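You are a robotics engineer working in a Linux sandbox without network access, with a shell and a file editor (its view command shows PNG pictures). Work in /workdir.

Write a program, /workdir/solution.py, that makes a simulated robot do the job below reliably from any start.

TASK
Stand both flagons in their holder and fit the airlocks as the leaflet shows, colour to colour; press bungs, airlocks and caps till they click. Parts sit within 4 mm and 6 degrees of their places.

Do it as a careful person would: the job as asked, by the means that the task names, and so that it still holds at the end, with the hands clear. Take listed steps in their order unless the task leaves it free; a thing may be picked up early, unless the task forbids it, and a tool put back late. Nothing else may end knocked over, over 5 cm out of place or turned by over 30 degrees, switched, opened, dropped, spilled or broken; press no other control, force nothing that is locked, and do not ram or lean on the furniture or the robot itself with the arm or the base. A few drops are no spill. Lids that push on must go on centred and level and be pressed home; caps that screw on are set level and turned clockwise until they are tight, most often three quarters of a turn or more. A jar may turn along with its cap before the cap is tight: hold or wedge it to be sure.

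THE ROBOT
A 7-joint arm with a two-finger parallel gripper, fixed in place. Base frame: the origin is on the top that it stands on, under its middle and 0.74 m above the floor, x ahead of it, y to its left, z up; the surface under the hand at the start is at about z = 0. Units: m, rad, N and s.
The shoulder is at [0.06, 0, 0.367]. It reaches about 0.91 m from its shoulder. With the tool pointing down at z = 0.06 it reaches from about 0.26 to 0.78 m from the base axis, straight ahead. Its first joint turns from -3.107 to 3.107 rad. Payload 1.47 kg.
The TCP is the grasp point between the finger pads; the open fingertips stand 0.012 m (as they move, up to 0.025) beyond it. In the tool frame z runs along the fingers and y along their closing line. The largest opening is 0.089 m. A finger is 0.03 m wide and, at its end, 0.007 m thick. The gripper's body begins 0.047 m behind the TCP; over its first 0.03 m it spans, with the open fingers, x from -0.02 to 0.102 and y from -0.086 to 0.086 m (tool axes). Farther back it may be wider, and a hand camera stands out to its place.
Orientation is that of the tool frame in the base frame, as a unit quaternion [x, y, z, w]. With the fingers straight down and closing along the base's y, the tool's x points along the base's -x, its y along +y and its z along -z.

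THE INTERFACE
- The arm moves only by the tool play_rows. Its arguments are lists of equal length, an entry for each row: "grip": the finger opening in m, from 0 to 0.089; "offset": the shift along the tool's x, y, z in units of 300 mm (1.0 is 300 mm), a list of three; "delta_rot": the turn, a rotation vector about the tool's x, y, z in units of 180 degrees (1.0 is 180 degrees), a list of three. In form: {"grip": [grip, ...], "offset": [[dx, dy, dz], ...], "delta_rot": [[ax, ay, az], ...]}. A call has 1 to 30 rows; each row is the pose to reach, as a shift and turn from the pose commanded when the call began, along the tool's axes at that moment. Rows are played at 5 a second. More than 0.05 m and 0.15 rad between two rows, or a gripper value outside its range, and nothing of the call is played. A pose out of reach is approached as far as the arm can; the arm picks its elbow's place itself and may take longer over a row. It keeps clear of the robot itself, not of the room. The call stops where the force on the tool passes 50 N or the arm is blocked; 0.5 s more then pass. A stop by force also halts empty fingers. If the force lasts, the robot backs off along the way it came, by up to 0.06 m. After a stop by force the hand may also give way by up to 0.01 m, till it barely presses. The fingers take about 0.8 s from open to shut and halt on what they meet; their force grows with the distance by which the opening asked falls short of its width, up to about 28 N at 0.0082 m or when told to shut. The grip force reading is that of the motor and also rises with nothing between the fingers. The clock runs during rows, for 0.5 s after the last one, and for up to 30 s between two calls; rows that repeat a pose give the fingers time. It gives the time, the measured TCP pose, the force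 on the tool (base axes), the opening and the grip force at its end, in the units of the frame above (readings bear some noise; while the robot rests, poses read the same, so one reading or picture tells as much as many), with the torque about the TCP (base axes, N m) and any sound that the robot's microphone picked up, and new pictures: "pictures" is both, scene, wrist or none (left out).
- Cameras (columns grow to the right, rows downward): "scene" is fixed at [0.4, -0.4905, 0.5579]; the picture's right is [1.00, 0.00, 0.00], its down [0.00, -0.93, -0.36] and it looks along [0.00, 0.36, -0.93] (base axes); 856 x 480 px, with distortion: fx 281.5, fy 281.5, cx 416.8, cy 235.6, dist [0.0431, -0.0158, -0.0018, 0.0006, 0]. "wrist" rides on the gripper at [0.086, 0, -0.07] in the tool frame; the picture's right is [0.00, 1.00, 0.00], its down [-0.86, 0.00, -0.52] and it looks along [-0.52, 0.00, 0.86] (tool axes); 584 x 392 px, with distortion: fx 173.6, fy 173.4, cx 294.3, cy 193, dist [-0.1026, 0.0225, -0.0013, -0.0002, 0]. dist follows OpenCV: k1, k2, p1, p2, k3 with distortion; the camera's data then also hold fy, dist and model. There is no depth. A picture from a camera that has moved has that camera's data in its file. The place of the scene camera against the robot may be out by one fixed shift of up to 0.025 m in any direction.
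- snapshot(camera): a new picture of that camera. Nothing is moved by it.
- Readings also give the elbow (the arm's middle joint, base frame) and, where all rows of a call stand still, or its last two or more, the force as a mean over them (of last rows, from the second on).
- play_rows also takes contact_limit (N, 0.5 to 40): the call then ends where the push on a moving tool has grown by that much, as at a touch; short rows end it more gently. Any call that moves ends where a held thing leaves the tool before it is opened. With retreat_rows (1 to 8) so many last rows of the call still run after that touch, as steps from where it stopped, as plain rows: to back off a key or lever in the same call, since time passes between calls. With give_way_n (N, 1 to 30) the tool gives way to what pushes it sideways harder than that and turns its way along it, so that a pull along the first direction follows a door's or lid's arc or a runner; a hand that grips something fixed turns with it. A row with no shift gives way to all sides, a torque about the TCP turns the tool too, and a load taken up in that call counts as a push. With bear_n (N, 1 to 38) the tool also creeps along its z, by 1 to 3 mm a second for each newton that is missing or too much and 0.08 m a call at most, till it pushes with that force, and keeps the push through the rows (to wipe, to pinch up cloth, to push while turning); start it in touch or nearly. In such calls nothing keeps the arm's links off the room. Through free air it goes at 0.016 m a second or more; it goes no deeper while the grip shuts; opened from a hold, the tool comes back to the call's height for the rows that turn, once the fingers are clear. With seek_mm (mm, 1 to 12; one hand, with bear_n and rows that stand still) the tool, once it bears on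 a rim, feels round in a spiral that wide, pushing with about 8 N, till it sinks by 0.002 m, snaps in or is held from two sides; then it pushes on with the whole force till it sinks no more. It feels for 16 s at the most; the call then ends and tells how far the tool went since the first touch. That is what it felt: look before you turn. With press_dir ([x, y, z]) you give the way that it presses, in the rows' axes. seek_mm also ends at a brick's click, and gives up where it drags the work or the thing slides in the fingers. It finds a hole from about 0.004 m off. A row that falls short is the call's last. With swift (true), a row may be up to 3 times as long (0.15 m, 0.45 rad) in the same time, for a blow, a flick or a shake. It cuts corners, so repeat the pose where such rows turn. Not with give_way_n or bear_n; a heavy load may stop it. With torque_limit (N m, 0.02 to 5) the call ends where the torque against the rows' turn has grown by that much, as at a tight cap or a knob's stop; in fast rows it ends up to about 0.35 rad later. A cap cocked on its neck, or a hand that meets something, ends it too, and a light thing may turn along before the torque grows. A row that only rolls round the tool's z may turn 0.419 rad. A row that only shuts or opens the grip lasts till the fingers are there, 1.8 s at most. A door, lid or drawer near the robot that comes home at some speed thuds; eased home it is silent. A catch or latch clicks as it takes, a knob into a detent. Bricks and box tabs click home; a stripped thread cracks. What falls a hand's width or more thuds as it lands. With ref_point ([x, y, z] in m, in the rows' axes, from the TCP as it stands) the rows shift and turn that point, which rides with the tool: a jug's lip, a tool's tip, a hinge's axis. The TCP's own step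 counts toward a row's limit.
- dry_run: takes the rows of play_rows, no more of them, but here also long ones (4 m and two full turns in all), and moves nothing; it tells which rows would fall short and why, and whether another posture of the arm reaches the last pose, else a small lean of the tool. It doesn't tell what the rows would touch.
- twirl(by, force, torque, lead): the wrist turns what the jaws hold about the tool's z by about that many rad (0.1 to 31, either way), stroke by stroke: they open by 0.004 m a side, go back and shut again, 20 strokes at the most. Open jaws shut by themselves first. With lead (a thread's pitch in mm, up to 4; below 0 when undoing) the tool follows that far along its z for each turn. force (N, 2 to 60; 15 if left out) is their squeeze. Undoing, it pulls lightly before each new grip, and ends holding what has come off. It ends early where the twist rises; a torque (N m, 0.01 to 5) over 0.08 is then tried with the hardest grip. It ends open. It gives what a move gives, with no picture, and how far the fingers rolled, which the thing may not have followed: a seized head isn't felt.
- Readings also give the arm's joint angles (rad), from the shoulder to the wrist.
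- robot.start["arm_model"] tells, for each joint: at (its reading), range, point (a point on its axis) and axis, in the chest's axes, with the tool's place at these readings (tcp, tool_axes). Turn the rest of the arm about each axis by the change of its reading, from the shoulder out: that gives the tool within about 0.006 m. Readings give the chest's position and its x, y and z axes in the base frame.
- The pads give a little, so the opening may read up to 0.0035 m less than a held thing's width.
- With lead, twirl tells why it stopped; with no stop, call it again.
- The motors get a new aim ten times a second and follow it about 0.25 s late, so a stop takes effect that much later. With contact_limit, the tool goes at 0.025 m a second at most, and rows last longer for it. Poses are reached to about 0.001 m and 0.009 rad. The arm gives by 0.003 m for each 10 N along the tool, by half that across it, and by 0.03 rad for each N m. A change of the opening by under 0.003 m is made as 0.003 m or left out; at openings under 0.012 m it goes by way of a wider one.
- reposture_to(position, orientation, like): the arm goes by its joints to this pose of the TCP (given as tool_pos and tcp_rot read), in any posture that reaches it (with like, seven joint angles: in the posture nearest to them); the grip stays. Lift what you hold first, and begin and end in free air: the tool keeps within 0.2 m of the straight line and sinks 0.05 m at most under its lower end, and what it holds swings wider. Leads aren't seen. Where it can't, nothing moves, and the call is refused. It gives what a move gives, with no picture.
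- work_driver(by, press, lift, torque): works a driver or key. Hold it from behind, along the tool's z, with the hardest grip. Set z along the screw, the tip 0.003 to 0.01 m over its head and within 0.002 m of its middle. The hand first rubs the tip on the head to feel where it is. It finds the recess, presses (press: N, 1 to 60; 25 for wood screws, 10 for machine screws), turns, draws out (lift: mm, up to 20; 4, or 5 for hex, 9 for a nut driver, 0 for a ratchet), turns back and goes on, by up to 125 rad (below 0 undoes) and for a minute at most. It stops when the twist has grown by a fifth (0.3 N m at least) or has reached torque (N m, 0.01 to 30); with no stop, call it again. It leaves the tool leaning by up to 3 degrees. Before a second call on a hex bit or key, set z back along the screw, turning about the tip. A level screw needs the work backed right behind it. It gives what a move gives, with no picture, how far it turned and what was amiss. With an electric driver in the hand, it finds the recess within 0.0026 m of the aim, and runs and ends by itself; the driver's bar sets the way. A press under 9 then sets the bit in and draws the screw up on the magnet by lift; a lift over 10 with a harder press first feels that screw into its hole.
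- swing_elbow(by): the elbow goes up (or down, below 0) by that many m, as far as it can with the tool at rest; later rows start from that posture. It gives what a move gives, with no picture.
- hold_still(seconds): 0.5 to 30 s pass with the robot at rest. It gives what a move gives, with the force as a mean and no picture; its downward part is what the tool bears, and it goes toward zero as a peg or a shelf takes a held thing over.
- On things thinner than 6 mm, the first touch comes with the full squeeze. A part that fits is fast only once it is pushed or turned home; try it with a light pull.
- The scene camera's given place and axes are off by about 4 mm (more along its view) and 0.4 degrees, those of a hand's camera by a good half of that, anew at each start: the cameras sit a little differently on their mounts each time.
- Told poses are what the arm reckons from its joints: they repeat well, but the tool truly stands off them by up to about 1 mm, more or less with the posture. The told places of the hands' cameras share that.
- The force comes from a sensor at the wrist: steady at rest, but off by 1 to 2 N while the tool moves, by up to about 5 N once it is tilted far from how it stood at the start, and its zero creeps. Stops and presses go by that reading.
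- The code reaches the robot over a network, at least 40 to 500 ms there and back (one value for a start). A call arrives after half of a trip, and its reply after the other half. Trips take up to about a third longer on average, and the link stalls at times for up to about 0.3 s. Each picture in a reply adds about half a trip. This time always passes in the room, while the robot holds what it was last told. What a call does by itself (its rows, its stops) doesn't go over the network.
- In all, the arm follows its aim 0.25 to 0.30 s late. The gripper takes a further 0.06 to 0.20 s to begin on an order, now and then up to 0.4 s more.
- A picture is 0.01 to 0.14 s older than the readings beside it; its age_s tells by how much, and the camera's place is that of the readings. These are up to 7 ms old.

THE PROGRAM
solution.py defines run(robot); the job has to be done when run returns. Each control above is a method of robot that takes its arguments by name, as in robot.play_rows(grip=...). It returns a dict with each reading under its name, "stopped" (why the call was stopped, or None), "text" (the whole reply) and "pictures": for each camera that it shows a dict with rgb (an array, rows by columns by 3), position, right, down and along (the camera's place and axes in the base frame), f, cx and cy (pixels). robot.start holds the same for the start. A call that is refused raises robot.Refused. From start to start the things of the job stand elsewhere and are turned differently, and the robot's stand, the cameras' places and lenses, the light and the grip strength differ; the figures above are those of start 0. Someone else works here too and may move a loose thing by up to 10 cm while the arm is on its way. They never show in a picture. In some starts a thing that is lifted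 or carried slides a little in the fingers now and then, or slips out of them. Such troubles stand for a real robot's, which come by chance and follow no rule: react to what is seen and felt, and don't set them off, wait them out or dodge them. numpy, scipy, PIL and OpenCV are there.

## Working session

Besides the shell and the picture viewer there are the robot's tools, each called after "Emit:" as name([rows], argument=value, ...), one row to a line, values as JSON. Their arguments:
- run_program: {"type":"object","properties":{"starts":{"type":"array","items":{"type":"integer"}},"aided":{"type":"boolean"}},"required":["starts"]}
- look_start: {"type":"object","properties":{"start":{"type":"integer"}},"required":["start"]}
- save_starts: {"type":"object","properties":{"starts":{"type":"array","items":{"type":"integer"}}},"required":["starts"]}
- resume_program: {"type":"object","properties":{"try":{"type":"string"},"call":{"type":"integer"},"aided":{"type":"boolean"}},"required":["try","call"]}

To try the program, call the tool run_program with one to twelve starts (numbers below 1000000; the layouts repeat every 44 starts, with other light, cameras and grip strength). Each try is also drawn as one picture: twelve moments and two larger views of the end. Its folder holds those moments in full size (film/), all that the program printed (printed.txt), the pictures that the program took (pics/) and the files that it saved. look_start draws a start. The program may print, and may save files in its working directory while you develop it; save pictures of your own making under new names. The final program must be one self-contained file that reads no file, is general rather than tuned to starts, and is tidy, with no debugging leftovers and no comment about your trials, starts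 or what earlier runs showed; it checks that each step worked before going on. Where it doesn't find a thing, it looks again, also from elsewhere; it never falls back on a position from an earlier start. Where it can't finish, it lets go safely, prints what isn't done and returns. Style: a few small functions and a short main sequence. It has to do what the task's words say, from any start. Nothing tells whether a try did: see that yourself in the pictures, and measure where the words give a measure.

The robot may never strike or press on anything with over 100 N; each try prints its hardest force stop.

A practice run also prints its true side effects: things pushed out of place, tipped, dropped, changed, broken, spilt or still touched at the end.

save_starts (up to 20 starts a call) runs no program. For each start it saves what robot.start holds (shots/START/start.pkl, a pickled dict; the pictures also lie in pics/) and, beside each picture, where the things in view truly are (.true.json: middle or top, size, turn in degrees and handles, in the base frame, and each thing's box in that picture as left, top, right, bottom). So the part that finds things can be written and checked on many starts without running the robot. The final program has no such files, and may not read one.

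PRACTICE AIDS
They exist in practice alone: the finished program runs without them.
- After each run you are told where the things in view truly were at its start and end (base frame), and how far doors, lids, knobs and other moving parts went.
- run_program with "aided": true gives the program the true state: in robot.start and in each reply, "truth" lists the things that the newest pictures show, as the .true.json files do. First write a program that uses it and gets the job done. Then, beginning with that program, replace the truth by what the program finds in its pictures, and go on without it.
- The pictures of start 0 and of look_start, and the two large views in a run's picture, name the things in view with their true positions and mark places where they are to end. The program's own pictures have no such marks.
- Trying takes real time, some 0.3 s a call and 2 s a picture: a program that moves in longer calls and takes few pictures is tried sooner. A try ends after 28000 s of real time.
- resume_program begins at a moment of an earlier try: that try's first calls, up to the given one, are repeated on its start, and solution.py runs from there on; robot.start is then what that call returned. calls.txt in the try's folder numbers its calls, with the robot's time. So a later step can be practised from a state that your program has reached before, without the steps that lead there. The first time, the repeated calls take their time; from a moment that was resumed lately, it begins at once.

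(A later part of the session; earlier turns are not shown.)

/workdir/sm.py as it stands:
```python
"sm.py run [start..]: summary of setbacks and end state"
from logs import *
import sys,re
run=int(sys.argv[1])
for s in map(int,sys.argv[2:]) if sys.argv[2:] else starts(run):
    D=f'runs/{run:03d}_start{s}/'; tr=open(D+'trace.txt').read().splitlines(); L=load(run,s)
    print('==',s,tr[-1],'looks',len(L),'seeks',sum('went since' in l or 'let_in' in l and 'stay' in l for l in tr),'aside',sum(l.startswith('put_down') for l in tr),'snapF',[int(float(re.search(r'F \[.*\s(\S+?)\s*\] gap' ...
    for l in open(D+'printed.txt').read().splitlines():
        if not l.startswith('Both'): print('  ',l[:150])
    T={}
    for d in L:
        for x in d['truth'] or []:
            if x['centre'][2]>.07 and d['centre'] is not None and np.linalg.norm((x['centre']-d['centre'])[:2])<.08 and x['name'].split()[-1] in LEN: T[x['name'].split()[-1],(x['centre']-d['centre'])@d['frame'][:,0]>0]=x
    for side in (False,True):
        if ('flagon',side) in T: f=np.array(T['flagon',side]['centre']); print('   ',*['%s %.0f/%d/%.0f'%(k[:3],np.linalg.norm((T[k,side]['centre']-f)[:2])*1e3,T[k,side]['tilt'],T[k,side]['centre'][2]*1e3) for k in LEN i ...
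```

```bash
cd /workdir && cat src/f_find.py src/z_main.py
```

```text
# ---------------------------------------------------------------- finding things

LEANING = turn([-0.45, 0, 0])
EVERYWHERE = (-0.7, 0.55), (-0.36, 0.4), 0.006


def leaflet_box(foot, rotation, half_width):
    return Box(foot + rotation @ LEANING @ (0, 0.05, 0.1), rotation @ LEANING, (half_width, 0.05, 0.205))


def ring_pair(view):
    """The yellow and the red ring, if the picture shows them at the right distance from each other."""
    spots = lattice((-0.4, -0.8, 0), (0.9, 0.8, 0), 0.005)
    found = [candidates([view], Part("ring", colour), spots, [(UP, BOARD)]) for colour in COLOURS]
    pairs = [(min(likeness([view], ring) for ring in pair), pair) for pair in product(*found)
             if abs(np.linalg.norm(pair[0].foot - pair[1].foot) - RING_SPACING) < 0.012]
    score, pair = max(pairs, key=lambda entry: entry[0], default=(0, None))
    return pair if score > 0.62 else None


def find_holder(cell):
    """Rise clear of everything and find the holder: if need be from higher, turned round, or by the fixed camera."""
    arm, fixed = cell.arm, cell.arm.robot.start["pictures"]["scene"]
    for height, twist in ((0.38, 0), (0.48, 0), (0.56, 1.5), (0.56, 1.5)):
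        arm.shift(UP * max(height - arm.position[2], 0), 0.04, turn(UP * twist * np.sign(arm.joints[6])))
        if pair := ring_pair(cell.look()) or height > 0.4 and ring_pair(View(fixed, table_hue(fixed), np.zeros(6))):
            return cell.set_holder(*pair)
    raise Trouble("the holder is not in sight")


def look_round(cell, sights):
    """Pictures from as many of these sights (target, distance, side) as the arm can get to."""
    views = []
    for sight in sights:
        with suppress(Trouble):
            views.append(cell.look_at(*sight))
    if len(views) < 2:
        raise Trouble("the arm cannot look round")
    return views


def overview(cell):
    along, back = cell.frame.T[:2]
    return look_round(cell, [(cell.centre + along * shift, distance, side) for shift, distance, side in (
        (0.22, 0.4, back), (0.22, 0.36, -back), (0, 0.3, -back), (-0.22, 0.36, -back),
        (0, 0.36, -along), (-0.22, 0.4, back), (0, 0.3, back), (0, 0.36, along))])


def calibrate(cell, views):
    """Find how the camera sits on its mount, and just where the rings are."""
    rings = list(cell.rings.values())
    for ring in rings:
        polish(views, ring, STANDING)
    if align(views, rings, STANDING, calibrate=True) < 0.3:
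        raise Trouble("the rings do not show clearly")
    cell.set_holder(*rings)


def find_leaflets(cell, views):
    """Put the leaflets that are seen in the place of the wide margin kept from them so far."""
    def border(margin):
        return np.vstack([lattice((-0.2, 0, margin), (0.2, 0, margin), 0.04),
                          lattice((margin - 0.21, 0, 0.02), (0.21 - margin, 0, 0.14), 1)]) @ LEANING.T

    spots = cell.spots((-0.85, 0.5), (0.12, 0.34), 0.005)
    spots = spots[showing(views, "white", spots + 0.008 * UP) - showing(views, "white", spots - 0.012 * UP) > 0.4]
    angles = np.arctan2(cell.frame[1, 0], cell.frame[0, 0]) + np.linspace(-0.24, 0.24, 17)
    for name in ("leaflet", "next leaflet"):
        score, foot, rotation = best_pose(views, [("white", True, border(0.007)), ("white", False, border(-0.007))],
                                          spots, angles)
        if score > 0.7:
            cell.furniture[name] = leaflet_box(foot, rotation, 0.215)
            spots = spots[np.linalg.norm(spots - foot, axis=1) > 0.42]


def find_clutter(cell, views):
    """Note the wooden block, and whatever else lies pale on the table and is no part."""
    spots = cell.spots((-0.6, 0.5), (-0.3, 0.25), 0.005)
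    holes = np.array([[-0.038, 0, 0], [0.038, 0, 0]])
    top = lattice((-0.058, -0.016, 0), (0.058, 0.016, 0), 0.04)
    tops = spots[showing(views, "wood", spots + 0.034 * UP) > 0.35] + 0.034 * UP
    score, middle, rotation = best_pose(views, [("dark", True, holes), ("wood", True, top),
                                                ("wood", False, top * (1.4, 2.2, 1))], tops, np.arange(0, np.pi, 0.04))
    if score > 0.6:
        cell.furniture["block"] = Box(middle * (1, 1, 0), rotation, (0.066, 0.023, 0.034))
    pale = spots[showing(views, "bright", spots + 0.012 * UP) > 0.5] + 0.012 * UP
    for part in cell.others(None):
        pale = pale[part.distance(pale) > 0.018]
    cell.furniture["clutter"] = Clutter(pale)


def stances(kind):
    """Groups of ways in which such a part may rest, each as axis and floor. The usual ones come first."""
    lying = [(axis, floor) for axis in around(16) for floor in (0, 0.014, 0.03)]
    if kind == "airlock":
        return [lying + [(UP, 0.013)], [(UP, 0), (-UP, 0), (-UP, BOARD)]]
    on_end = [[(axis, floor) for floor in (0, BOARD, 0.034)] for axis in (UP, -UP)]
    slopes = {"bung": [0.46], "cap": [2.5]}.get(kind, [])
    askew = [(unit(side + UP * slope), 0) for side in around(12) for slope in slopes]
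    return [[(UP, 0)], lying, *on_end] + [askew] * bool(askew)


def locate(cell, part, views, spots, thorough=False, enough=1):
    """Set the part's pose to the best one that the pictures show over these spots, and tell if there is one."""
    others, best, spots = cell.others(part), enough, spots[np.linalg.norm(spots, axis=1) < REACH]
    solids = [*cell.rings.values(), *(thing for name, thing in cell.furniture.items() if "leaflet" in name)]
    views = [view.without([np.vstack(other.hoops()) for other in others]) for view in views]

    def vacant(guess):
        return all(np.linalg.norm(other.heart - guess.heart) > 0.02 and other.distance(guess.heart) > 0.004
                   for other in others) and all(solid.distance(guess.heart) > 0.002 for solid in solids)

    for rank, group in enumerate(stances(part.kind)):
        for count, guess in enumerate(filter(vacant, candidates(views, part, spots, group, 10))):
            if count > 2 and best > 1:
                break
            score = refine(views, guess) * (0.9 if rank else 1)
            if score > best and vacant(guess):
                best, part.foot = score, guess.foot
                part.axis = guess.axis if abs(guess.axis[2]) < 0.995 else UP * np.sign(guess.axis[2])
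        if best > 1 and not thorough:
            break
    return best > enough


def take_stock(cell, views):
    """Find the loose parts that aren't where they were, the big ones first."""
    loose = sorted(set(cell.parts) - set(cell.done), key=lambda part: (-len(BANDS[part.kind]), part.kind, part.colour))
    for part in loose:
        if part.foot is not None and likeness(views, part) < 0.6:
            part.foot = None
    for part in loose:
        if part.foot is None:
            locate(cell, part, views, cell.spots(*EVERYWHERE), thorough=cell.setbacks > 0)


def survey(cell):
    find_holder(cell)
    views = overview(cell)
    calibrate(cell, views)
    find_leaflets(cell, views)
    take_stock(cell, views)
    find_clutter(cell, views)


def shows_seated(cell, part, views):
    """Tell if the pictures show the part on its seat, and note just where."""
    seen = replace(cell.seat(part), kind="neck" if part.kind == "flagon" else part.kind)
    if part.kind == "bell":
        view = steepest(views, seen)
        cup_rim = np.median(lightness(view, seen, 0.034, 0.0155))
        shows = np.percentile(lightness(view, seen, seen.length, (0.0035, 0.0065)), 20) > cup_rim - 0.03
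    else:
        shows = align(views, [seen], STANDING) > 0.25
    part.foot, part.axis = seen.foot, UP
    return shows and cell.seated(part)


def find_on_stack(cell, part):
    """Look whether the part sits on its stack, if only askew."""
    seat = cell.seat(part)
    views = look_round(cell, [(seat.heart, 0.17 + seat.length, side) for side in around(3)])
    if part.kind in ("flagon", "bell") and shows_seated(cell, part, views):
        return True
    guesses = [replace(seat, foot=seat.at(rise)) for rise in (0, 0.006, 0.012)]
    scores = [refine(views, guess, FREE, roam=False) for guess in guesses]
    part.foot, part.axis = guesses[np.argmax(scores)].foot, guesses[np.argmax(scores)].axis
    return shows_seated(cell, part, views) if cell.seated(part) else max(scores) > 1


def examine(cell, part, views):
    """Settle from close by how a small part rests and which end is which. Tells if it shows there at all."""
    if part.kind in ("flagon", "airlock"):
        return True
    spots = part.heart + lattice((-0.03, -0.03, 0), (0.03, 0.03, 0), 0.003)
    sides = unit(part.axis * (1, 1, 0)) * [[1], [-1]] if part.lies else around(3)
    try:
        close = look_round(cell, [(part.heart, 0.14 + part.length, side, 0.6) for side in sides])
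    except Trouble:
        return True
    found = locate(cell, part, views + close, spots, thorough=True)
    if part.kind in ("bell", "cap") and hollowness(close, part) > hollowness(close, part.reversed()):
        part.foot, part.axis = part.top, -part.axis
    return found


def find_near(cell, part, place):
    """Look for the part round this place, and tell if it is there."""
    part.foot = None
    views = look_round(cell, [(place * (1, 1, 0), 0.3, side) for side in around(3)])
    spots = place + lattice((-0.18, -0.18, 0), (0.18, 0.18, 0), 0.005)
    if not (locate(cell, part, views, spots, thorough=True) and examine(cell, part, views)):
        part.foot = None
    return part.foot is not None


def follow_lead(cell, part, views):
    """Go and look at whatever faintly resembles the part and has not been looked at lately."""
    spots = cell.spots(*EVERYWHERE)
    for place in cell.leads[-3:]:
        spots = spots[np.linalg.norm(spots - place, axis=1) > 0.08]
    if locate(cell, part, views, spots, thorough=True, enough=0.4):
        cell.leads.append(part.heart)
        find_near(cell, part, part.heart)


def search(cell, part):
    """Look for the part on its stack or round where it was last, then, or after many setbacks, all over the table."""
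    last, due = None if part.foot is None else part.heart, part is cell.parts[len(cell.done)]
    if due and (last is None or np.linalg.norm(last - cell.seat(part).heart) < 0.1) and find_on_stack(cell, part):
        return
    part.foot = None
    if last is not None and cell.setbacks not in (3, 6) and find_near(cell, part, last):
        return
    views = overview(cell)
    take_stock(cell, views)
    if part.foot is None:
        follow_lead(cell, part, views)
    else:
        examine(cell, part, views)
    if part.foot is None:
        raise Trouble(f"the {part} is not in sight")
    find_clutter(cell, views)


# ---------------------------------------------------------------- the job

def set_aside(cell, part):
    """Move the part, or first a neighbour that hems it in, to a bare stretch of table."""
    near = [other for other in cell.others(part) if other not in cell.done and other.distance(part.heart) < 0.12]
    near.sort(key=lambda other: other.distance(part.heart))
    own = free_places(cell, part, part.heart)
    for count, mover in enumerate([part, *near]):
        if any(choose_grip(cell, part, goals, near[:count]) for goals in own):
            for goals in free_places(cell, mover, mover.heart):
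                if choose_grip(cell, mover, goals):
                    pick(cell, mover, goals)
                    put_down(cell)
                    return search(cell, mover)
    nudge(cell, part)
    search(cell, part)


def make_room(cell, part):
    """Move the part aside if it is in the flagons' way, or could not be taken once they stand."""
    towers = [replace(ring, kind="tower") for ring in cell.rings.values()]
    if part.foot is None:
        search(cell, part)
    for _ in range(3):
        if (np.linalg.norm(part.heart - cell.centre) > 0.25
                or choose_grip(cell, part, [cell.seat(part)], cell.parts[:cell.parts.index(part)], towers)):
            return
        set_aside(cell, part)


def fetch(cell, part):
    """Take the part in a grip that lets it be fitted, moving it or its neighbours first if need be."""
    if part.foot is None:
        search(cell, part)
    for _ in range(3):
        if choose_grip(cell, part, [cell.seat(part)]):
            break
        set_aside(cell, part)
    pick(cell, part, [cell.seat(part)])


def fit(cell, part):
    cell.target = part
    if not cell.seated(part):
        fetch(cell, part)
        insert(cell, part)
    if part.kind in ("bung", "airlock", "cap") and not cell.arm.clicked:
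        press(cell, part)
    inspect(cell, part)
    cell.done.append(part)


def let_go(cell):
    """Empty the hand gently, and draw it up."""
    arm = cell.arm
    arm.shift(away(arm.rotation) * 0.05, 0.01)
    if cell.held and arm.gap > EMPTY:
        put_down(cell)
    elif cell.held:
        release(cell)


def persist(cell, step, *parts):
    """Carry out the step. After a setback, let go, find the part in question, and try again."""
    for cell.setbacks in range(8):
        try:
            if cell.setbacks:
                let_go(cell)
                if cell.target not in [None, *cell.done]:
                    search(cell, cell.target)
            return step(cell, *parts)
        except (Trouble, cell.arm.robot.Refused) as trouble:
            print(f"Setback: {trouble}.")
    raise Trouble("too many setbacks")


def run(robot):
    cell = Cell(robot)
    try:
        persist(cell, survey)
        for part in cell.parts[2:]:
            persist(cell, make_room, part)
        for part in cell.parts:
            persist(cell, fit, part)
        print("Both flagons stand in the holder with their airlocks fitted.")
    except Trouble as trouble:
        print(f"Stopped after {trouble}. Not done:", ", ".join(map(str, cell.parts[len(cell.done):])))
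    with suppress(Trouble, robot.Refused):
        let_go(cell)
```

```bash
cd /workdir && cat src/g_hand.py src/dev.py
```

```text
# ---------------------------------------------------------------- taking and putting

# Where the pads may sit on each part: from height, to height, and the width there. The spare holds only move it.
HOLDS = {"flagon": [(0.108, 0.135, 0.040)], "bung": [(0.016, 0.027, 0.037)], "cap": [(0.002, 0.011, 0.041)],
         "airlock": [(0.040, 0.074, 0.034), (0.054, 0.074, 0.034)], "bell": [(0.024, 0.032, 0.022)]}
SPARE_HOLDS = {"bell": [(0.006, 0.026, 0.022)], "airlock": [(-0.004, 0.031, 0.014), (0.025, 0.074, 0.034)]}
BELLY = 0.035, 0.085, 0.072
HOVER = 0.09


@dataclass
class Grip:
    """A way to hold a part: where, how far the hand leans off its axis, which way round, and how wide it opens."""
    low: float
    width: float
    lean: float
    inset: float
    flip: int
    play: float
    manner: str = "from the top"

    def poses(self, part, sides):
        """Tool positions and rotations for a hand that comes from each of these sides."""
        sides = unit(sides - np.outer(sides @ part.axis, part.axis))
        if self.manner == "by both ends":
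            middle = part.at(self.low) + np.cross(part.axis, sides) * self.inset
            return (middle + sides * (fingertip(self.width) - 0.006),
                    tool_frames(-sides, np.tile(self.flip * part.axis, (len(sides), 1))))
        if self.manner == "from the foot":
            part = part.reversed()
        pointing = -part.axis * np.cos(self.lean) - sides * np.sin(self.lean)
        edge = sides * np.cos(self.lean) - part.axis * np.sin(self.lean)
        tips = part.at(self.low) - sides * self.inset - edge * 0.015
        return tips - pointing * fingertip(self.width), tool_frames(pointing, self.flip * np.cross(part.axis, sides))

    def load(self, part, side):
        """The part in the tool frame, once it is held."""
        position, rotation = (item[0] for item in self.poses(part, side[None]))
        return part.moved(-position @ rotation, rotation.T)


def grip_leans(part, goal):
    """How far the hand may lean off the part's axis in order to bring it to the goal, the best angles first."""
    if part.stands:
        return np.radians((52, 45, 60, 75, 90) if goal.lies else (0, 15, 30, 45, 60, 75))
    if not part.lies:
        return np.radians((128, 135, 120) * goal.lies)
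    if goal.lies:
        return np.radians((90, 75, 105, 60, 120, 45, 135))
    return np.radians((60, 75, 90) if part.kind == "flagon" else (60, 45, 75, 90))


def grips(part, goal):
    """The grips that suit both the part's pose and its goal, each with a cost."""
    holds = HOLDS[part.kind] + SPARE_HOLDS.get(part.kind, []) * goal.lies
    if part.kind == "flagon" and part.lies:
        holds = [BELLY]
    if part.kind == "airlock" and part.lies and goal.lies:
        for flip, inset in product((1, -1), (0, 0.006, -0.006)):
            grip = Grip(part.length / 2, part.length, 0, inset, flip, WIDE - part.length, "by both ends")
            yield 5 + 2 * bool(inset), grip
    for (rank, (low, high, width)), (order, lean) in product(enumerate(holds), enumerate(grip_leans(part, goal))):
        if low < 0 and not (part.lies and order == 0):
            continue
        manner = "from the foot" if lean > 1.6 else "from the top"
        if lean > 1.6:
            low, high, lean = max(part.length - high, 0.002), part.length - low, np.pi - lean
        inset = 0.015 * (lean * 4 / np.pi - 1)
        if part.lies or goal.lies:
            inset = min(inset, width / 2 - 0.003 - 0.03 * np.cos(lean))
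        if low + max(-inset, 0) * np.tan(lean) < high - 0.003:
            for flip, play in product((1, -1) if lean else (1,), (0.022, 0.010)):
                grip = Grip(low, width, lean, inset, flip, min(play, WIDE - width), manner)
                yield rank + order + 2 * (play < 0.02), grip


def placings(load, goal):
    """Tool positions and rotations that bring the load to the goal, from every side that suits the goal."""
    first = swing(load.axis, goal.axis + 1e-9)
    if goal.lies:
        rotations = np.stack([basis(goal.axis, UP).T @ basis(load.axis, -UP)])
    else:
        rotations = turn(np.outer(np.arange(24) * np.pi / 12, goal.axis)) @ first
    return goal.foot - rotations @ load.foot, rotations


def rate_placings(cell, load, goals, gaps, **options):
    return cell.rate(*joined(placings(load, goal) for goal in goals), gaps, **options)


def choose_grip(cell, part, goals, gone=(), extra=()):
    """The best grip for taking the part to one of the goals, the sides it may come from, and postures over them."""
    rolls = np.array([0, 0.2, -0.2, 0.4, -0.4, 0.6, -0.6, 0.85, -0.85])
    sides = unit(UP + np.outer(rolls, np.cross(UP, part.axis))) if part.lies else around(48)
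    best, least = None, np.inf
    for bias, grip in sorted(grips(part, goals[0]), key=lambda entry: entry[0]):
        if bias + 1 >= least:
            break
        gaps = [grip.width, grip.width + grip.play]
        joints, cost = cell.rate(*grip.poses(part, sides), gaps, (0, 0.03, HOVER), ignore=[part, *gone], extra=extra)
        cost += 5 * abs(rolls) if part.lies else 0
        if bias + cost.min() < least:
            placing = rate_placings(cell, grip.load(part, sides[0]), goals, gaps[:1], heights=(0, 0.05),
                                    ignore=[part, *gone, *cell.stack(part.colour)])[1]
            if (total := bias + cost.min() + placing.min()) < least:
                best, least = (grip, sides, joints, cost), total
    return best


def close_in(cell, part, grip, side):
    """Come down on the part in stages, checking each time where it is."""
    arm, leeway = cell.arm, LYING if part.lies else STANDING
    for height in (0.035, 0):
        others = [np.vstack(other.hoops()) for other in cell.others(part) if other.top[2] > part.heart[2] + 0.04]
        views, guesses = [cell.look().without(others)], [replace(part), replace(part)]
        scores = [refine(views, guess, leeway, roam) for guess, roam in zip(guesses, (False, True))]
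        moves = np.linalg.norm([guess.heart - part.heart for guess in guesses], axis=1)
        seen, score, move = max(zip(guesses, scores, moves), key=lambda entry: entry[1] - 40 * entry[2])
        if move > (0.012 if score > 1 else 0.003 if score > 0.35 else -1):
            raise Trouble(f"the {part} is not where it was")
        part.foot, part.axis = seen.foot, seen.axis
        position, rotation = (item[0] for item in grip.poses(part, side[None]))
        way = position + away(rotation) * height - arm.position
        if arm.shift(way, 0.005, rotation @ arm.rotation.T, contact_limit=6):
            raise Trouble(f"the fingers met something by the {part}")


def pick(cell, part, goals):
    """Take the part in a grip that lets it be put at one of the goals."""
    arm, choice, cell.target = cell.arm, choose_grip(cell, part, goals), part
    if not choice:
        raise Trouble(f"there is no room to take the {part}")
    grip, sides, joints, cost = choice
    arm.grip(grip.width + grip.play)
    side = sides[cell.travel(joints, cost)]
    close_in(cell, part, grip, side)
    arm.grip(0)
    if not -0.007 < arm.gap - grip.width < 0.003:
        arm.grip(grip.width + grip.play)
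        raise Trouble(f"the fingers did not close on the {part}")
    cell.held, part.foot, arm.clicked = grip.load(part, side), None, False
    if stopped := arm.shift(away(arm.rotation) * 0.05, 0.01):
        raise Trouble(f"the {part} did not come up ({stopped})")


def load_pose(cell):
    return cell.held.moved(cell.arm.position, cell.arm.rotation)


def sight_mouth(cell, view):
    """Correct by sight the place of what the load goes into."""
    base = cell.base(cell.held)
    seen, views = replace(base), [view.without([np.vstack(load_pose(cell).hoops())])]
    if (cell.held.kind != "airlock" and align(views, [seen], STANDING) > 0.25
            and np.linalg.norm(seen.foot - base.foot) < 0.004):
        base.foot = seen.foot


def sight_load(cell, view):
    """Check by sight whether the part has slid down in the fingers."""
    arm, load = cell.arm, load_pose(cell)
    guesses = [replace(load, foot=load.foot - UP * slide) for slide in (0, 0.005, 0.01)]
    shares = [align([view], [guess], (FIXED, FIXED, 0.005, FIXED, FIXED, FIXED)) for guess in guesses]
    if max(shares) > 0.25:
        seen = guesses[np.argmax(shares + np.array([0.08, 0, 0]))]
        cell.held = seen.moved(-arm.position @ arm.rotation, arm.rotation.T)


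def bring(cell, foot, axis, **options):
    """Move the load's foot to this point, and turn it onto this axis."""
    arm, load = cell.arm, load_pose(cell)
    rotation = swing(load.axis, axis)
    return arm.shift(foot - rotation @ (load.foot - arm.position) - arm.position, 0.004, rotation, **options)


def release(cell):
    """Let go of the part where it is, and draw the hand up clear of it."""
    arm, part, load = cell.arm, cell.target, load_pose(cell)
    arm.grip(arm.gap + 0.004)
    arm.grip(arm.opening + 0.010)
    part.foot, part.axis, cell.held = load.foot, load.axis, None
    lowest = (arm.position + np.vstack(finger_blocks(arm.gap)) @ arm.rotation.T)[:, 2].min()
    arm.shift(UP * max(np.vstack(load.hoops())[:, 2].max() + 0.015 - lowest, 0.05), 0.01)


def awkwardness(cell, part, spots):
    """A cost for each spot, which is low on a bare stretch of table within easy reach."""
    spots = spots * (1, 1, 0)
    room = np.min([thing.distance(spots + 0.015 * UP) for thing in cell.things(part)]
                  + [np.linalg.norm(spots - ring.foot, axis=1) - 0.08 for ring in cell.rings.values()], 0)
    return (10 * ramp(room, 0.11, 0) + 15 * ramp(abs(np.linalg.norm(spots, axis=1) - 0.48), 0.12, 0.39)
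            + cell.setbacks * cell.luck.random(len(spots)))


def free_places(cell, part, near):
    """Groups of poses for the part on the handiest spot near this point: standing if it can, and lying."""
    spots = cell.spots((-0.4, 0.4), (-0.18, 0.16), 0.02)
    spot = spots[np.argmin(awkwardness(cell, part, spots) + 3 * np.linalg.norm(spots - near, axis=1))]
    return [[replace(part, foot=spot - axis * (1, 1, 0) * part.length / 2 + UP * resting(part.kind, axis), axis=axis)
             for axis in axes] for axes in [[UP]] * (part.kind != "airlock") + [around(12)]]


def put_down(cell):
    """Set the held part down on a bare stretch of table, turned so that it can be taken from there to its seat."""
    arm, part, choices = cell.arm, cell.target, []
    for goals in free_places(cell, part, arm.position):
        joints, cost = rate_placings(cell, cell.held, goals, [arm.gap + 0.014], heights=(0, 0.06))
        if np.isfinite(cost).any():
            choices.append((joints, cost + [5 * goal.lies + 30 * (not choose_grip(cell, goal, [cell.seat(part)]))
                                            for goal in goals]))
    if not choices:
        raise Trouble(f"there is no room to put the {part} down")
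    cell.travel(*joined(choices))
    arm.shift(-UP * 0.07, 0.002, contact_limit=3)
    release(cell)


def let_in(cell, part):
    """Lower the load into its mouth. Where it catches on the rim, lean on it lightly, then feel for the way in."""
    arm, rise = cell.arm, MOUTH[part.kind] - SEAT[part.kind]
    depth = HOLDS["bell"][0][0] if part.kind == "bell" else rise + 0.001
    inside = MOUTH[part.kind] - depth * (0.75 if part.kind == "bell" else 0.5)
    arm.shift(-UP * (depth + 0.004), 0.0005, contact_limit=3 if part.kind == "flagon" else 2)
    for feeling in () if part.kind == "bell" else ({}, {"seek_mm": 2}, {"seek_mm": 6}):
        if load_pose(cell).foot[2] > inside and arm.gap > EMPTY:
            arm.stay(10, bear_n=3, press_dir=(-UP @ arm.rotation).tolist(), **feeling)
    if load_pose(cell).foot[2] > inside:
        raise Trouble(f"the {part} did not go in")


def insert(cell, part):
    """Carry the held part over its mouth, line it up by sight, and let it in."""
    arm, rise = cell.arm, MOUTH[part.kind] - SEAT[part.kind]
    cell.travel(*rate_placings(cell, cell.held, [cell.seat(part)], [arm.gap + 0.014], heights=(0, rise + 0.035),
                               ignore=cell.stack(part.colour)))
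    view = cell.look()
    sight_load(cell, view)
    sight_mouth(cell, view)
    if bring(cell, cell.seat(part).at(rise + 0.004), UP, contact_limit=5):
        raise Trouble(f"the {part} met something on its way in")
    let_in(cell, part)
    release(cell)


def inspect(cell, part):
    if not shows_seated(cell, part, [cell.look()]):
        raise Trouble(f"the {part} does not sit in its place")


def poise(cell, point, gap, leans, way=0 * UP, **options):
    """Hover so that the fingertips can come down on the point and go on this way. Returns the TCP's offset from it."""
    touches = [Grip(0, gap, lean, -0.015 * (not lean), flip, 0) for lean, flip in product(leans, (1, -1))]
    positions, rotations = joined(touch.poses(Part("spot", "", point, UP), around(24)) for touch in touches)
    cost = 9 * (rotations[:, 2, 2] > -0.999)
    for share in (1, 0.5, 0) if way.any() else (0,):
        joints, more = cell.rate(positions + share * way, rotations, [gap, cell.arm.gap], (0, 0.04), **options)
        cost = cost + more
    return positions[cell.travel(joints, cost)] - point


def ways_out(cell, part):
    """Short free ways along the table on which the part does not roll, the best ones first."""
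    sides = around(32)[abs(around(32) @ part.axis) > 0.7] if part.lies else around(16)
    ways = np.vstack([sides * length for length in (0.03, 0.06, 0.1)])
    swept = np.vstack(part.hoops()) + ways[:, None, None] * np.linspace(0.2, 1, 9)[:, None, None]
    ways = ways[np.min([thing.distance(swept).min((1, 2)) for thing in cell.things(part)], 0) > -0.004]
    cost = awkwardness(cell, part, part.heart + ways) - 10 * abs(unit(ways) @ part.axis)
    ways, goals = ways[cost.argsort()[:6]], free_places(cell, part, part.heart)[0]
    return sorted(ways, key=lambda way: not choose_grip(cell, replace(part, foot=part.foot + way), goals, [part]))


def nudge(cell, part):
    """Push a part that no grip suits into the open with the shut fingertips: from behind, or else by its top."""
    arm, hoops, cell.target = cell.arm, np.vstack(part.hoops()), part
    crown = np.r_[part.heart[:2], hoops[:, 2].max() - 0.002]
    upper = hoops[hoops[:, 2] > crown[2] - 0.006] - crown
    arm.grip(0)
    for behind, way in product((1, 0), [] if part.kind == "flagon" and part.stands else ways_out(cell, part)):
        point = crown + behind * (unit(way) * ((upper @ unit(way)).min() - 0.018) - 0.006 * UP)
        way = way + behind * 0.008 * unit(way)
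        with suppress(Trouble):
            aim = point + poise(cell, point, 0, (0, 0.4, 0.8), way, ignore=[part])
            arm.shift(aim - arm.position, 0.002, contact_limit=8)
            arm.shift(way, 0.004, contact_limit=12)
            part.foot = part.foot + (arm.position - aim) * (1, 1, 0)
            return arm.shift(UP * 0.05, 0.01)
    raise Trouble(f"there is no room to take the {part}")


def press(cell, part):
    """Push on the part's top with the fingertips till it clicks, holding the hand against the arm's outward give."""
    arm, gap = cell.arm, 0.022
    offset = poise(cell, cell.seat(part).top, gap, (0, 0.3), ignore=cell.stack(part.colour) + [part])
    inspect(cell, part)
    arm.grip(gap)
    aim = part.top + offset
    arm.shift(aim + UP * 0.006 - arm.position, 0.008, contact_limit=6)
    arm.stay(2)
    rest, asked = arm.force[2], np.zeros(3)
    for _ in range(40):
        push = arm.force[2] - rest
        if arm.clicked or push > 46 or arm.position[2] < aim[2] - 0.005:
            break
        down = UP + 0.3 * unit(aim * (1, 1, 0)) * (push > 2)
        step = 0.7 * (aim - arm.position) * (1, 1, 0) - down * (0.0025 if push < 35 else 0.0015)
        asked = np.zeros(3) if arm.shift(step, 0.001) else asked + step
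    arm.shift(-asked, 0.002)
    arm.shift(UP * 0.04, 0.01)
    if not arm.clicked:
        raise Trouble(f"the {part} did not click")




import pickle as _pk, time as _tm, sys as _sys
np.set_printoptions(precision=1,suppress=True,linewidth=200)
_LOG=[]; _TR=[]; _S={}
def _tags(n=3,skip=2):
    f=_sys._getframe(skip); tag=[]
    while f and len(tag)<n:
        if not f.f_code.co_name.startswith(('_','<')): tag.append(f.f_code.co_name)
        f=f.f_back
    return tag
def _say(*a): _TR.append(' '.join(str(x) for x in a))
def _truth(r):
    t=r.get('truth') or []; return t.get('things',t) if isinstance(t,dict) else t
_LEN=dict(flagon=.135,bung=.027,airlock=.074,bell=.032,cap=.011)
def _err(p):
    X=[x for x in _S.get('truth',[]) if x['name'].split()[-1]==p.kind and (p.kind=='bell' or (x['name'][0]=='r')==(p.colour=='red'))]
    if not X: return ''
    c=p.at(_LEN[p.kind]/2); x=min(X,key=lambda x:np.linalg.norm(c-x['centre'])); return f"err {(c-x['centre'])*1e3} truetilt {x['tilt']}"
_look=Cell.look
def _look2(self):
    v=_look(self); r=self.arm.reply; _S['truth']=_truth(r); _S['cell']=self
    ok,png=cv2.imencode('.png',v.picture['rgb'],[cv2.IMWRITE_PNG_COMPRESSION,1])
    _say('LOOK',len(_LOG),*_tags(2))
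    _LOG.append(dict(pic={k:x for k,x in v.picture.items() if k!='rgb'},png=png,p=self.arm.position,R=self.arm.rotation,gap=self.arm.gap,q=self.arm.joints,truth=r.get('truth'),t=r['time_s'],mount=self.mount.copy(),table=self.table,tag=_tags(),
        held=self.held and dict(vars(self.held)),parts=[{k:copy(x) for k,x in vars(p).items()} for p in self.parts],done=[self.parts.index(p) for p in self.done],centre=self.centre,frame=self.frame,furniture=dict(self.furniture) and {k:dict(vars(x)) for k,x in self.furniture.items()}))
    return v
Cell.look=_look2
_call=Arm.call
def _call2(self,control,**k):
    _S['n']=_S.get('n',0)+1
    try: s=_call(self,control,**k)
    except self.robot.Refused as e:
        _say(' ',_S['n'],*_tags(3),'REFUSED',str(e)[:60],np.round(k.get('like',0),2).tolist(),np.round(self.joints,2).tolist()); raise
    if 'pictures' not in k:
        extra=[l for l in self.reply['text'].splitlines() if any(w in l for w in ('heard','went since','sank','short'))]
        _say(' ',_S['n'],*_tags(2),'p',self.position*1e3,'F',self.force,'gap %.1f'%(self.gap*1e3),s or '',*extra,*([np.round(self.joints,2).tolist()] if 'like' in k else []))
    return s
Arm.call=_call2
def _wrap(name,show):
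    f=globals()[name]
    def _g(*a,**k):
        try: r=f(*a,**k)
        except Trouble as t:
            _say('!!',name,t); raise
        m=show(r,*a)
        if m: _say(name,m)
        return r
    globals()[name]=_g
_wrap('refine',lambda r,views,p,*a: (len(views)<5 or r>1) and f'{p} n{len(views)} {r:.1f} foot {p.foot*1e3} tilt {np.degrees(np.arccos(np.clip(p.axis[2],-1,1))):.1f} {_err(p)}')
_wrap('choose_grip',lambda r,cell,p,*a: f'{p} '+(f'lean {np.degrees(r[0].lean):.0f} flip {r[0].flip} low {r[0].low} play {r[0].play} cost {r[3].min():.1f}' if r else 'none'))
_wrap('sight_load',lambda r,cell,*a: f'{load_pose(cell).foot*1e3} {load_pose(cell).axis*57.3} {_err(load_pose(cell))}')
for _n in ('pick','insert','press','nudge'): _wrap(_n,lambda r,cell,p,*a: f'{p} ok')
for _n in ('inspect','search'): _wrap(_n,lambda r,cell,p,*a: f'{p} ok {p.foot*1e3} {p.axis} {_err(p)}')
_wrap('align',lambda r,views,P,*a: _tags(1,3)[0] in ('shows_seated','sight_mouth','find_on_stack') and f'{P[0]} {r:.2f} {P[0].foot*1e3}')
_wrap('put_down',lambda r,cell: 'ok')
_wrap('fit',lambda *a: None)
_wrap('hollowness',lambda r,*a: '%.2f'%r)
_wrap('lightness',lambda r,*a: _tags(1,3)[0]=='shows_seated' and '%.2f %.2f'%(np.median(r),np.percentile(r,20)))
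_wrap('sight_mouth',lambda r,cell,*a: f'{cell.base(cell.held).foot*1e3} {_err(cell.base(cell.held)) if cell.held.kind!="flagon" else ""}')
_run=run
def run(robot):
    _LOG.clear(); _TR.clear(); _S.clear(); t=_tm.time(); c=_tm.process_time()
    try: _run(robot)
    finally:
        _say('real %.0f cpu %.0f'%(_tm.time()-t,_tm.process_time()-c))
        _pk.dump(_LOG,open('log.pkl','wb')); open('trace.txt','w').write('\n'.join(_TR)+'\n')
```

```bash
cd /workdir && python3 sm.py 42 286602 652450 879523 65638 2>&1 | cut -c1-220 | head -90; grep -n -B12 -A3 "met something by" runs/042_start286602/trace.txt | cut -c1-200 | head -70
```

```text
== 286602 real 1588 cpu 190 looks 91 seeks 7 aside 2 snapF [17, 23, 21, 32, 16, 25]
   Setback: the fingers met something by the yellow airlock.
   Setback: the fingers met something by the yellow airlock.
   Setback: the fingers met something by the yellow airlock.
    fla 0/0/80 bun 0/0/147 air 0/0/177 bel 1/0/196 cap 0/0/212
    fla 0/0/80 bun 0/0/147 air 0/0/177 bel 1/0/196 cap 0/0/212
== 652450 real 1190 cpu 86 looks 65 seeks 7 aside 1 snapF [21, 15, 27, 26, 16, 14]
   Setback: the fingers met something by the red airlock.
    fla 0/0/80 bun 0/0/147 air 0/0/177 bel 1/0/196 cap 0/0/212
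    fla 0/0/80 bun 0/0/147 air 0/0/177 bel 2/0/196 cap 0/0/212
== 879523 real 1544 cpu 148 looks 92 seeks 6 aside 2 snapF [22, 20, 22, 30, 20, 15]
   Setback: the red cap does not sit in its place.
    fla 0/0/80 bun 0/0/147 air 0/0/177 bel 0/0/196 cap 0/0/212
    fla 0/0/80 bun 0/0/147 air 0/0/177 bel 1/0/196 cap 0/0/212
== 65638 real 1920 cpu 182 looks 119 seeks 9 aside 5 snapF [21, 31, 26, 18, 25, 12]
   Setback: the arm was stopped on its way (the held thing left the tool; the commanded pose is now the measured one).
   Setback: the yellow cap is not where it was.
   Setback: the arm was stopped on its way (the held thing left the tool; the commanded pose is now the measured one).
   Setback: the red cap did not go in.
    fla 0/0/80 bun 0/0/147 air 0/0/177 bel 1/0/196 cap 0/0/212
    fla 0/0/80 bun 0/0/147 air 0/0/177 bel 4/0/196 cap 0/0/212
44-choose_grip yellow airlock lean 90 flip -1 low -0.004 play 0.01 cost 11.7
45-choose_grip yellow airlock lean 90 flip -1 low -0.004 play 0.01 cost 11.7
46-  28 stay grip p [ 398.6 -247.1  265.4] F [ 0.2  0.  -0.4] gap 24.4 
47-  29 reposture travel p [ 332.1 -177.1  119.6] F [ 0.4 -0.3 -0.3] gap 24.4  [-0.64, 0.22, 0.04, 2.43, 0.04, 0.87, 1.61]
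48-LOOK 10 close_in pick
49-refine yellow airlock n1 3.0 foot [ 293.5 -159.3   16.4] tilt 89.2 err [ 0.6  0.6 -0.1] truetilt 90
50-refine yellow airlock n1 3.0 foot [ 293.5 -159.3   16.4] tilt 89.2 err [ 0.6  0.6 -0. ] truetilt 90
51-  31 shift close_in p [ 316.2 -163.6   68.6] F [ 0.1 -0.3 -0.4] gap 24.4 
52-LOOK 11 close_in pick
53-refine yellow airlock n1 3.4 foot [ 293.6 -158.9   16.4] tilt 89.2 err [ 0.7  1.  -0.1] truetilt 90
54-refine yellow airlock n1 3.4 foot [ 293.6 -158.9   16.4] tilt 89.2 err [ 0.7  1.  -0. ] truetilt 90
55-  33 shift close_in p [ 306.8 -156.3   37.5] F [ 0.  -0.1  0.3] gap 24.4 stopped in row 8: the force on the tool changed by as much as was asked; the commanded pose now lies on the row's line, as f
56:!! pick the fingers met something by the yellow airlock
57-  34 shift let_go p [ 321.3 -168.1   84.3] F [ 0.  -0.1 -0.3] gap 24.4 
58-  35 reposture travel p [ 342.7 -146.9  152.9] F [-0.1  0.2 -0.3] gap 24.4  [-0.61, -0.03, 0.13, 2.62, 0.03, 0.73, 0.61]
59-  36 reposture travel p [ 349.9 -116.1  209.3] F [0.  0.1 0. ] gap 24.4  [-0.38, -0.34, 0.0, 2.76, -0.0, 0.73, -0.38]
--
78-choose_grip yellow airlock lean 90 flip -1 low -0.004 play 0.01 cost 11.5
79-  45 stay grip p [ 319.6 -136.8  209.5] F [ 0.3  0.1 -0.1] gap 24.4 
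80-  46 reposture travel p [ 329.3 -158.1  173.4] F [ 0.   0.2 -0.2] gap 24.4  [-0.53, -0.1, -0.02, 2.63, 0.03, 0.81, 1.54]
81-  47 reposture travel p [ 332.4 -177.1  119.7] F [ 0.8 -0.4 -0.1] gap 24.4  [-0.63, 0.22, 0.02, 2.43, 0.06, 0.87, 1.59]
82-LOOK 15 close_in pick
83-refine yellow airlock n1 2.9 foot [ 293.2 -159.7   16.6] tilt 88.5 err [0.4 0.2 0.5] truetilt 90
84-refine yellow airlock n1 3.0 foot [ 293.2 -159.4   16.1] tilt 88.0 err [0.5 0.4 0.4] truetilt 90
85-  49 shift close_in p [ 316.  -164.4   68.5] F [ 0.4 -0.2 -0.4] gap 24.4 
86-LOOK 16 close_in pick
87-refine yellow airlock n1 3.2 foot [ 293.6 -159.1   16.1] tilt 88.0 err [0.5 0.9 0.4] truetilt 90
88-refine yellow airlock n1 3.3 foot [ 293.6 -159.2   16.1] tilt 88.1 err [0.5 0.9 0.4] truetilt 90
89-  51 shift close_in p [ 306.7 -156.6   37.5] F [0.3 0.3 0.9] gap 23.9 stopped in row 8: the force on the tool changed by as much as was asked; the commanded pose now lies on the row's line, as far 
90:!! pick the fingers met something by the yellow airlock
91-  52 shift let_go p [ 321.6 -167.5   84.5] F [ 0.3 -0.4 -0.2] gap 24.4 
92-  53 reposture travel p [ 371.4 -146.3  135.7] F [ 0.3 -0.1 -0.3] gap 24.4  [-0.45, 0.19, 0.02, 2.4, -0.01, 0.89, 0.68]
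93-  54 reposture travel p [ 411.1 -115.4  194.1] F [ 0.1  0.  -0.1] gap 24.4  [-0.41, 0.09, 0.14, 2.32, -0.11, 1.02, -0.2]
--
110-choose_grip yellow airlock lean 90 flip -1 low -0.004 play 0.01 cost 13.2
111-choose_grip yellow airlock lean 90 flip -1 low -0.004 play 0.01 cost 13.0
112-  62 stay grip p [ 327.7 -199.2  193.5] F [0.4 0.3 0. ] gap 24.4 
113-  63 reposture travel p [ 331.6 -177.3  119. ] F [ 0.2 -0.2  0. ] gap 24.4  [-0.61, 0.22, 0.01, 2.43, 0.06, 0.87, 1.6]
114-LOOK 20 close_in pick
115-refine yellow airlock n1 3.0 foot [ 293.4 -159.7   16.4] tilt 89.1 err [0.5 0.2 0. ] truetilt 90
116-refine yellow airlock n1 3.0 foot [ 293.4 -159.7   16.5] tilt 89.2 err [0.5 0.2 0.1] truetilt 90
117-  65 shift close_in p [ 315.9 -164.3   69.1] F [ 0.4 -0.1  0. ] gap 24.4 
118-LOOK 21 close_in pick
119-refine yellow airlock n1 3.1 foot [ 293.1 -158.5   16.4] tilt 89.1 err [0.2 1.4 0. ] truetilt 90
120-refine yellow airlock n1 3.1 foot [ 293.2 -158.4   16.2] tilt 88.9 err [ 0.3  1.6 -0.1] truetilt 90
121-  67 shift close_in p [ 306.9 -156.1   37.7] F [-0.5  0.2  0.9] gap 23.9 stopped in row 8: the force on the tool changed by as much as was asked; the commanded pose now lies on the row's line, as 
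122:!! pick the fingers met something by the yellow airlock
123-  68 shift let_go p [ 321.3 -167.7   84.4] F [-0.1 -0.1 -0.3] gap 24.4 
124-  69 reposture travel p [ 339.  -117.   177.5] F [ 0.1  0.  -0.1] gap 24.4  [-0.44, -0.07, 0.07, 2.57, -0.03, 0.93, 1.75]
125-  70 reposture travel p [323.7 -70.  253.3] F [-0.2  0.1  0.1] gap 24.4  [-0.18, -0.43, 0.02, 2.65, -0.13, 1.12, 1.91]
```

```bash
cd /workdir && sed -n 1,45p runs/042_start286602/trace.txt | grep -v "reposture\|LOOK" | cut -c1-170 | head -40; python3 show.py 42 286602 10 11 8 9; cat show.py | head -30
```

```text
  1 shift find_holder p [ 286.5 -306.   379.5] F [-0.2 -0.2 -0.3] gap 88.9 
  3 shift find_holder p [ 286.2 -305.8  479.8] F [-0.4  0.  -0.7] gap 88.9 
refine red flagon n8 2.1 foot [ 663.8 -298.6    0. ] tilt 0.0 err [ 0.8  0.4 -0.5] truetilt 0
refine yellow flagon n8 5.1 foot [ 231.8 -193.5   -0. ] tilt 0.0 err [ 0.8  0.5 -0.5] truetilt 0
refine yellow flagon n8 5.1 foot [ 231.8 -193.5   -0. ] tilt 0.0 err [ 0.8  0.5 -0.5] truetilt 0
refine yellow flagon n8 5.1 foot [ 231.8 -193.5   -0. ] tilt 0.0 err [ 0.8  0.5 -0.5] truetilt 0
refine red airlock n8 2.3 foot [ 490.5 -276.4   13. ] tilt 0.0 err [0.5 0.6 1. ] truetilt 0
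refine yellow airlock n8 3.3 foot [ 293.1 -159.6   16.4] tilt 89.2 err [ 0.4  0.2 -0.1] truetilt 90
refine red bung n8 2.6 foot [288.5   4.1   0. ] tilt 0.0 err [ 0.5  0.1 -0.5] truetilt 0
refine yellow bung n8 2.7 foot [ 492.1 -445.3    0. ] tilt 0.0 err [ 1.1 -0.3 -0.5] truetilt 0
refine red bell n8 1.5 foot [538.3 -79.4  -0. ] tilt 0.0 err [ 0.3 -0.4 -0. ] truetilt 0
refine red bell n8 1.9 foot [403.  -13.5  -0. ] tilt 0.0 err [ 1.  -0.5 -0. ] truetilt 0
refine yellow bell n8 1.5 foot [538.3 -79.4  -0. ] tilt 0.0 err [ 0.3 -0.4 -0. ] truetilt 0
refine red cap n8 2.5 foot [ 474.7 -115.5   -0. ] tilt 0.0 err [ 0.7 -0.5 -0.5] truetilt 0
refine yellow cap n8 2.3 foot [ 633.4 -449.2   -0. ] tilt 0.0 err [ 0.4 -0.2 -0.5] truetilt 0
choose_grip yellow bung lean 0 flip 1 low 0.016 play 0.022 cost 0.2
choose_grip yellow airlock none
choose_grip yellow airlock lean 90 flip -1 low -0.004 play 0.01 cost 11.7
choose_grip yellow airlock lean 90 flip -1 low -0.004 play 0.01 cost 11.7
choose_grip yellow airlock lean 90 flip -1 low -0.004 play 0.01 cost 11.7
"show.py run start idx... : looks with overlays of known parts / held"
from logs import *
import sys
run,s=int(sys.argv[1]),int(sys.argv[2]); L=load(run,s); ims=[]
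for i in map(int,sys.argv[3:]):
    d=L[i]; v=view(d); P=[Part(**p) for p in d['parts'] if p['foot'] is not None]
    if d['held']: P.append(Part(**d['held']).moved(d['p'],d['R']))
    im=v.picture['rgb'].copy(); k=1.4
    im=cv2.resize(im[:330,:,::-1],None,fx=k,fy=k,interpolation=cv2.INTER_CUBIC)
    for p in P:
        try: O=v.pixels(p.foot+outline(p,v.camera()[0])[0][::2])
        except Exception: continue
        for x,y in O: cv2.circle(im,(int(((x+.5)*k-.5)*16),int(((y+.5)*k-.5)*16)),10,(255,255,0),-1,cv2.LINE_AA,4)
    cv2.putText(im,f"{i} {d['tag'][0]}",(5,20),0,.6,(255,0,255),2); ims.append(im)
cv2.imwrite('v/a.jpg',mont(ims,2),[cv2.IMWRITE_JPEG_QUALITY,90])
```

View /workdir/v/a.jpg

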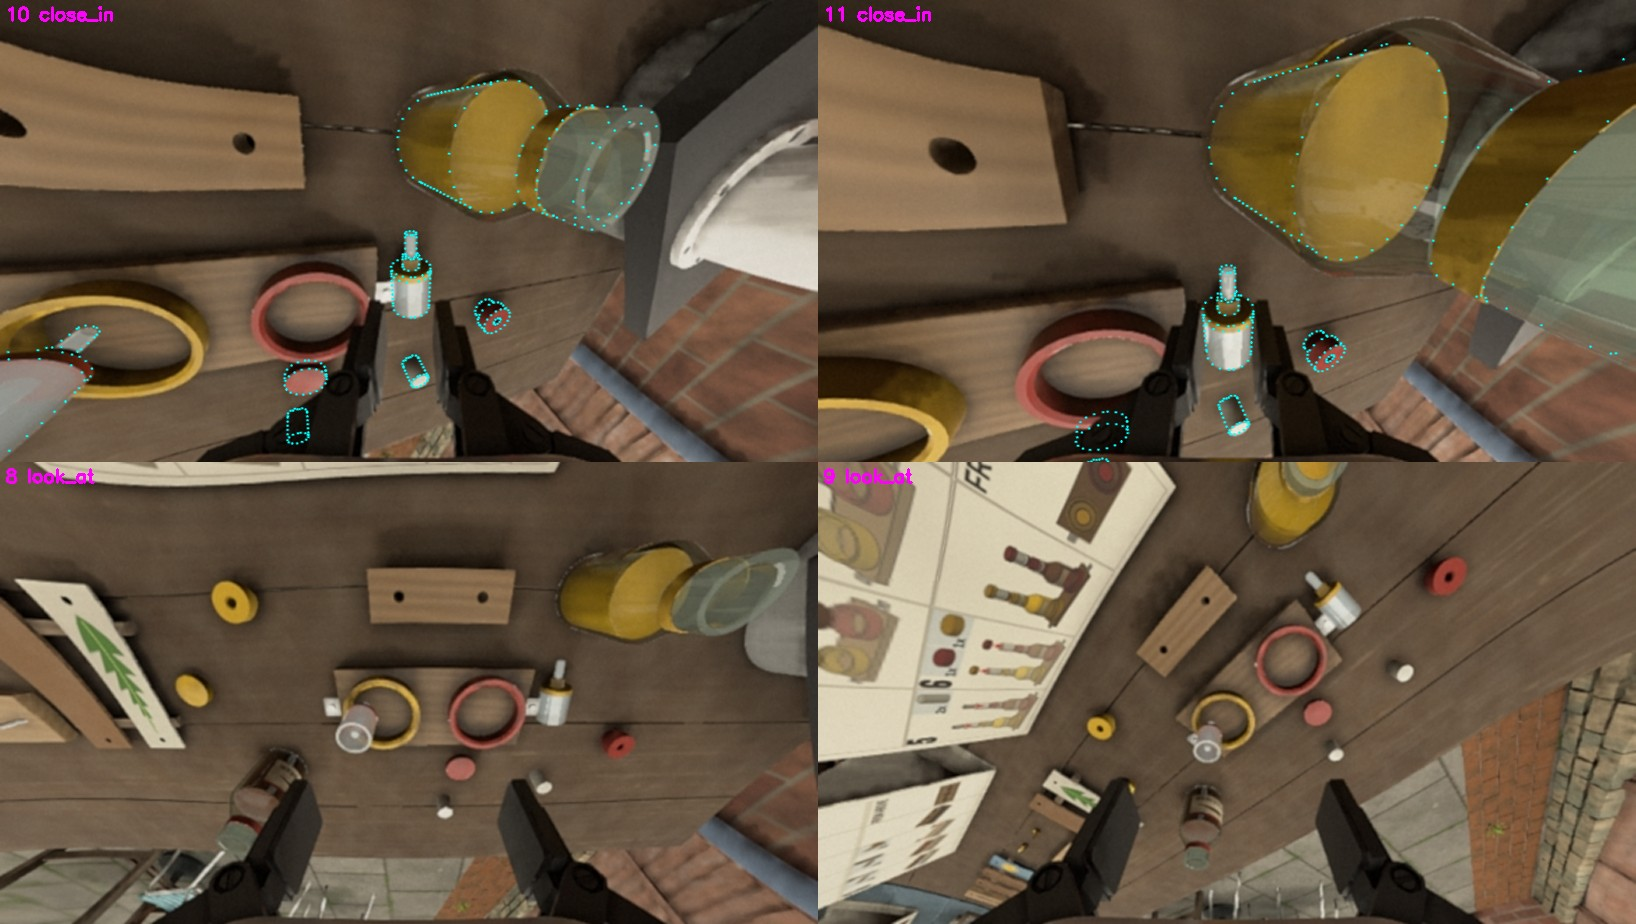

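```bash
cd /workdir && grep -n -B12 -A1 "met something by" runs/042_start652450/trace.txt | cut -c1-150 | head -20; echo; sed -n 126,175p runs/042_start286602/trace.txt | grep -v "reposture\|LOOK" | cut -c1-150 | head -30; grep -c "met something by" runs/0[34]*/trace.txt | grep -v ":0"
```

```text
318-  194 reposture travel p [ 473.5 -317.9  255.7] F [ 0.9 -0.3  0.1] gap 56.3  [-0.52, 0.38, 0.0, 1.76, -0.35, 1.22, -0.04]
319-  195 reposture travel p [ 509.  -311.3  247.1] F [ 0.7 -0.4  0.4] gap 56.3  [-0.4, 0.52, 0.0, 1.6, -0.52, 1.33, 1.1]
320-  196 reposture travel p [ 547.6 -299.9  241.4] F [1.4 0.1 0.7] gap 56.3  [-0.27, 0.66, -0.02, 1.46, -0.68, 1.43, 2.23]
321-  197 reposture travel p [ 547.7 -300.2  122.5] F [1.2 0.  0.4] gap 56.3  [-0.26, 0.87, -0.05, 1.47, -0.7, 1.26, 2.35]
322-LOOK 37 close_in pick
323-refine red airlock n1 4.4 foot [ 495.5 -360.7   17.1] tilt 89.0 err [0.6 1.4 0.7] truetilt 90
324-refine red airlock n1 4.4 foot [ 495.5 -360.7   16.9] tilt 88.9 err [0.6 1.4 0.6] truetilt 90
325-  199 shift close_in p [ 548.6 -298.4   66.7] F [ 1.  -0.2  0.7] gap 56.3 
326-LOOK 38 close_in pick
327-refine red airlock n1 4.5 foot [ 495.1 -360.6   17.1] tilt 89.0 err [0.3 1.3 0.7] truetilt 90
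328-refine red airlock n1 4.5 foot [ 495.  -360.6   17. ] tilt 88.9 err [0.3 1.3 0.7] truetilt 90
329-  201 shift close_in p [ 549.1 -298.9   37. ] F [ 0.6 -0.2  2.5] gap 56.8 stopped in row 7: the force on the tool changed by as much as was asked;
330:!! pick the fingers met something by the red airlock
331:!! fit the fingers met something by the red airlock
332-  202 shift let_go p [ 548.2 -298.6   86.7] F [ 1.  -0.3  0.9] gap 56.3 

refine yellow airlock n8 3.2 foot [ 293.  -159.8   16.6] tilt 89.7 err [ 0.1  0.  -0.3] truetilt 90
search yellow airlock ok [ 293.  -159.8   16.6] [0.6 0.8 0. ] err [ 0.1  0.  -0.3] truetilt 90
choose_grip yellow airlock none
choose_grip yellow airlock lean 90 flip -1 low -0.004 play 0.01 cost 13.7
choose_grip yellow airlock lean 90 flip -1 low -0.004 play 0.01 cost 14.6
choose_grip yellow airlock lean 90 flip -1 low -0.004 play 0.01 cost 14.2
  97 stay grip p [ 437.8 -169.7  265.5] F [-0.1  0.2  0.2] gap 24.4 
refine yellow airlock n1 3.2 foot [ 293.4 -159.1   16.6] tilt 89.7 err [ 0.5  0.9 -0.3] truetilt 90
refine yellow airlock n1 3.2 foot [ 293.4 -159.1   16.6] tilt 89.8 err [ 0.5  0.8 -0.2] truetilt 90
  102 shift close_in p [ 315.6 -163.3   69. ] F [-0.2  0.1  0. ] gap 24.4 
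refine yellow airlock n1 3.5 foot [ 293.5 -158.2   16.6] tilt 89.7 err [ 0.6  1.7 -0.3] truetilt 90
refine yellow airlock n1 3.5 foot [ 293.5 -158.1   16.5] tilt 89.7 err [ 0.7  1.7 -0.3] truetilt 90
  104 shift close_in p [ 306.5 -154.5   35.4] F [-0.3  0.8  0.4] gap 24.4 
  105 stay grip p [ 307.3 -154.6   35.4] F [0.  0.2 0. ] gap 14.3 
  106 shift pick p [ 320.7 -165.9   82.2] F [ 0.   0.  -0.5] gap 14.3 
pick yellow airlock ok
choose_grip yellow airlock lean 60 flip 1 low 0.04 play 0.022 cost 1.6
choose_grip yellow airlock lean 60 flip 1 low 0.04 play 0.022 cost 0.7
choose_grip yellow airlock lean 60 flip 1 low 0.04 play 0.022 cost 2.5
runs/030_start18/trace.txt:2
runs/042_start286602/trace.txt:3
runs/042_start652450/trace.txt:2
```

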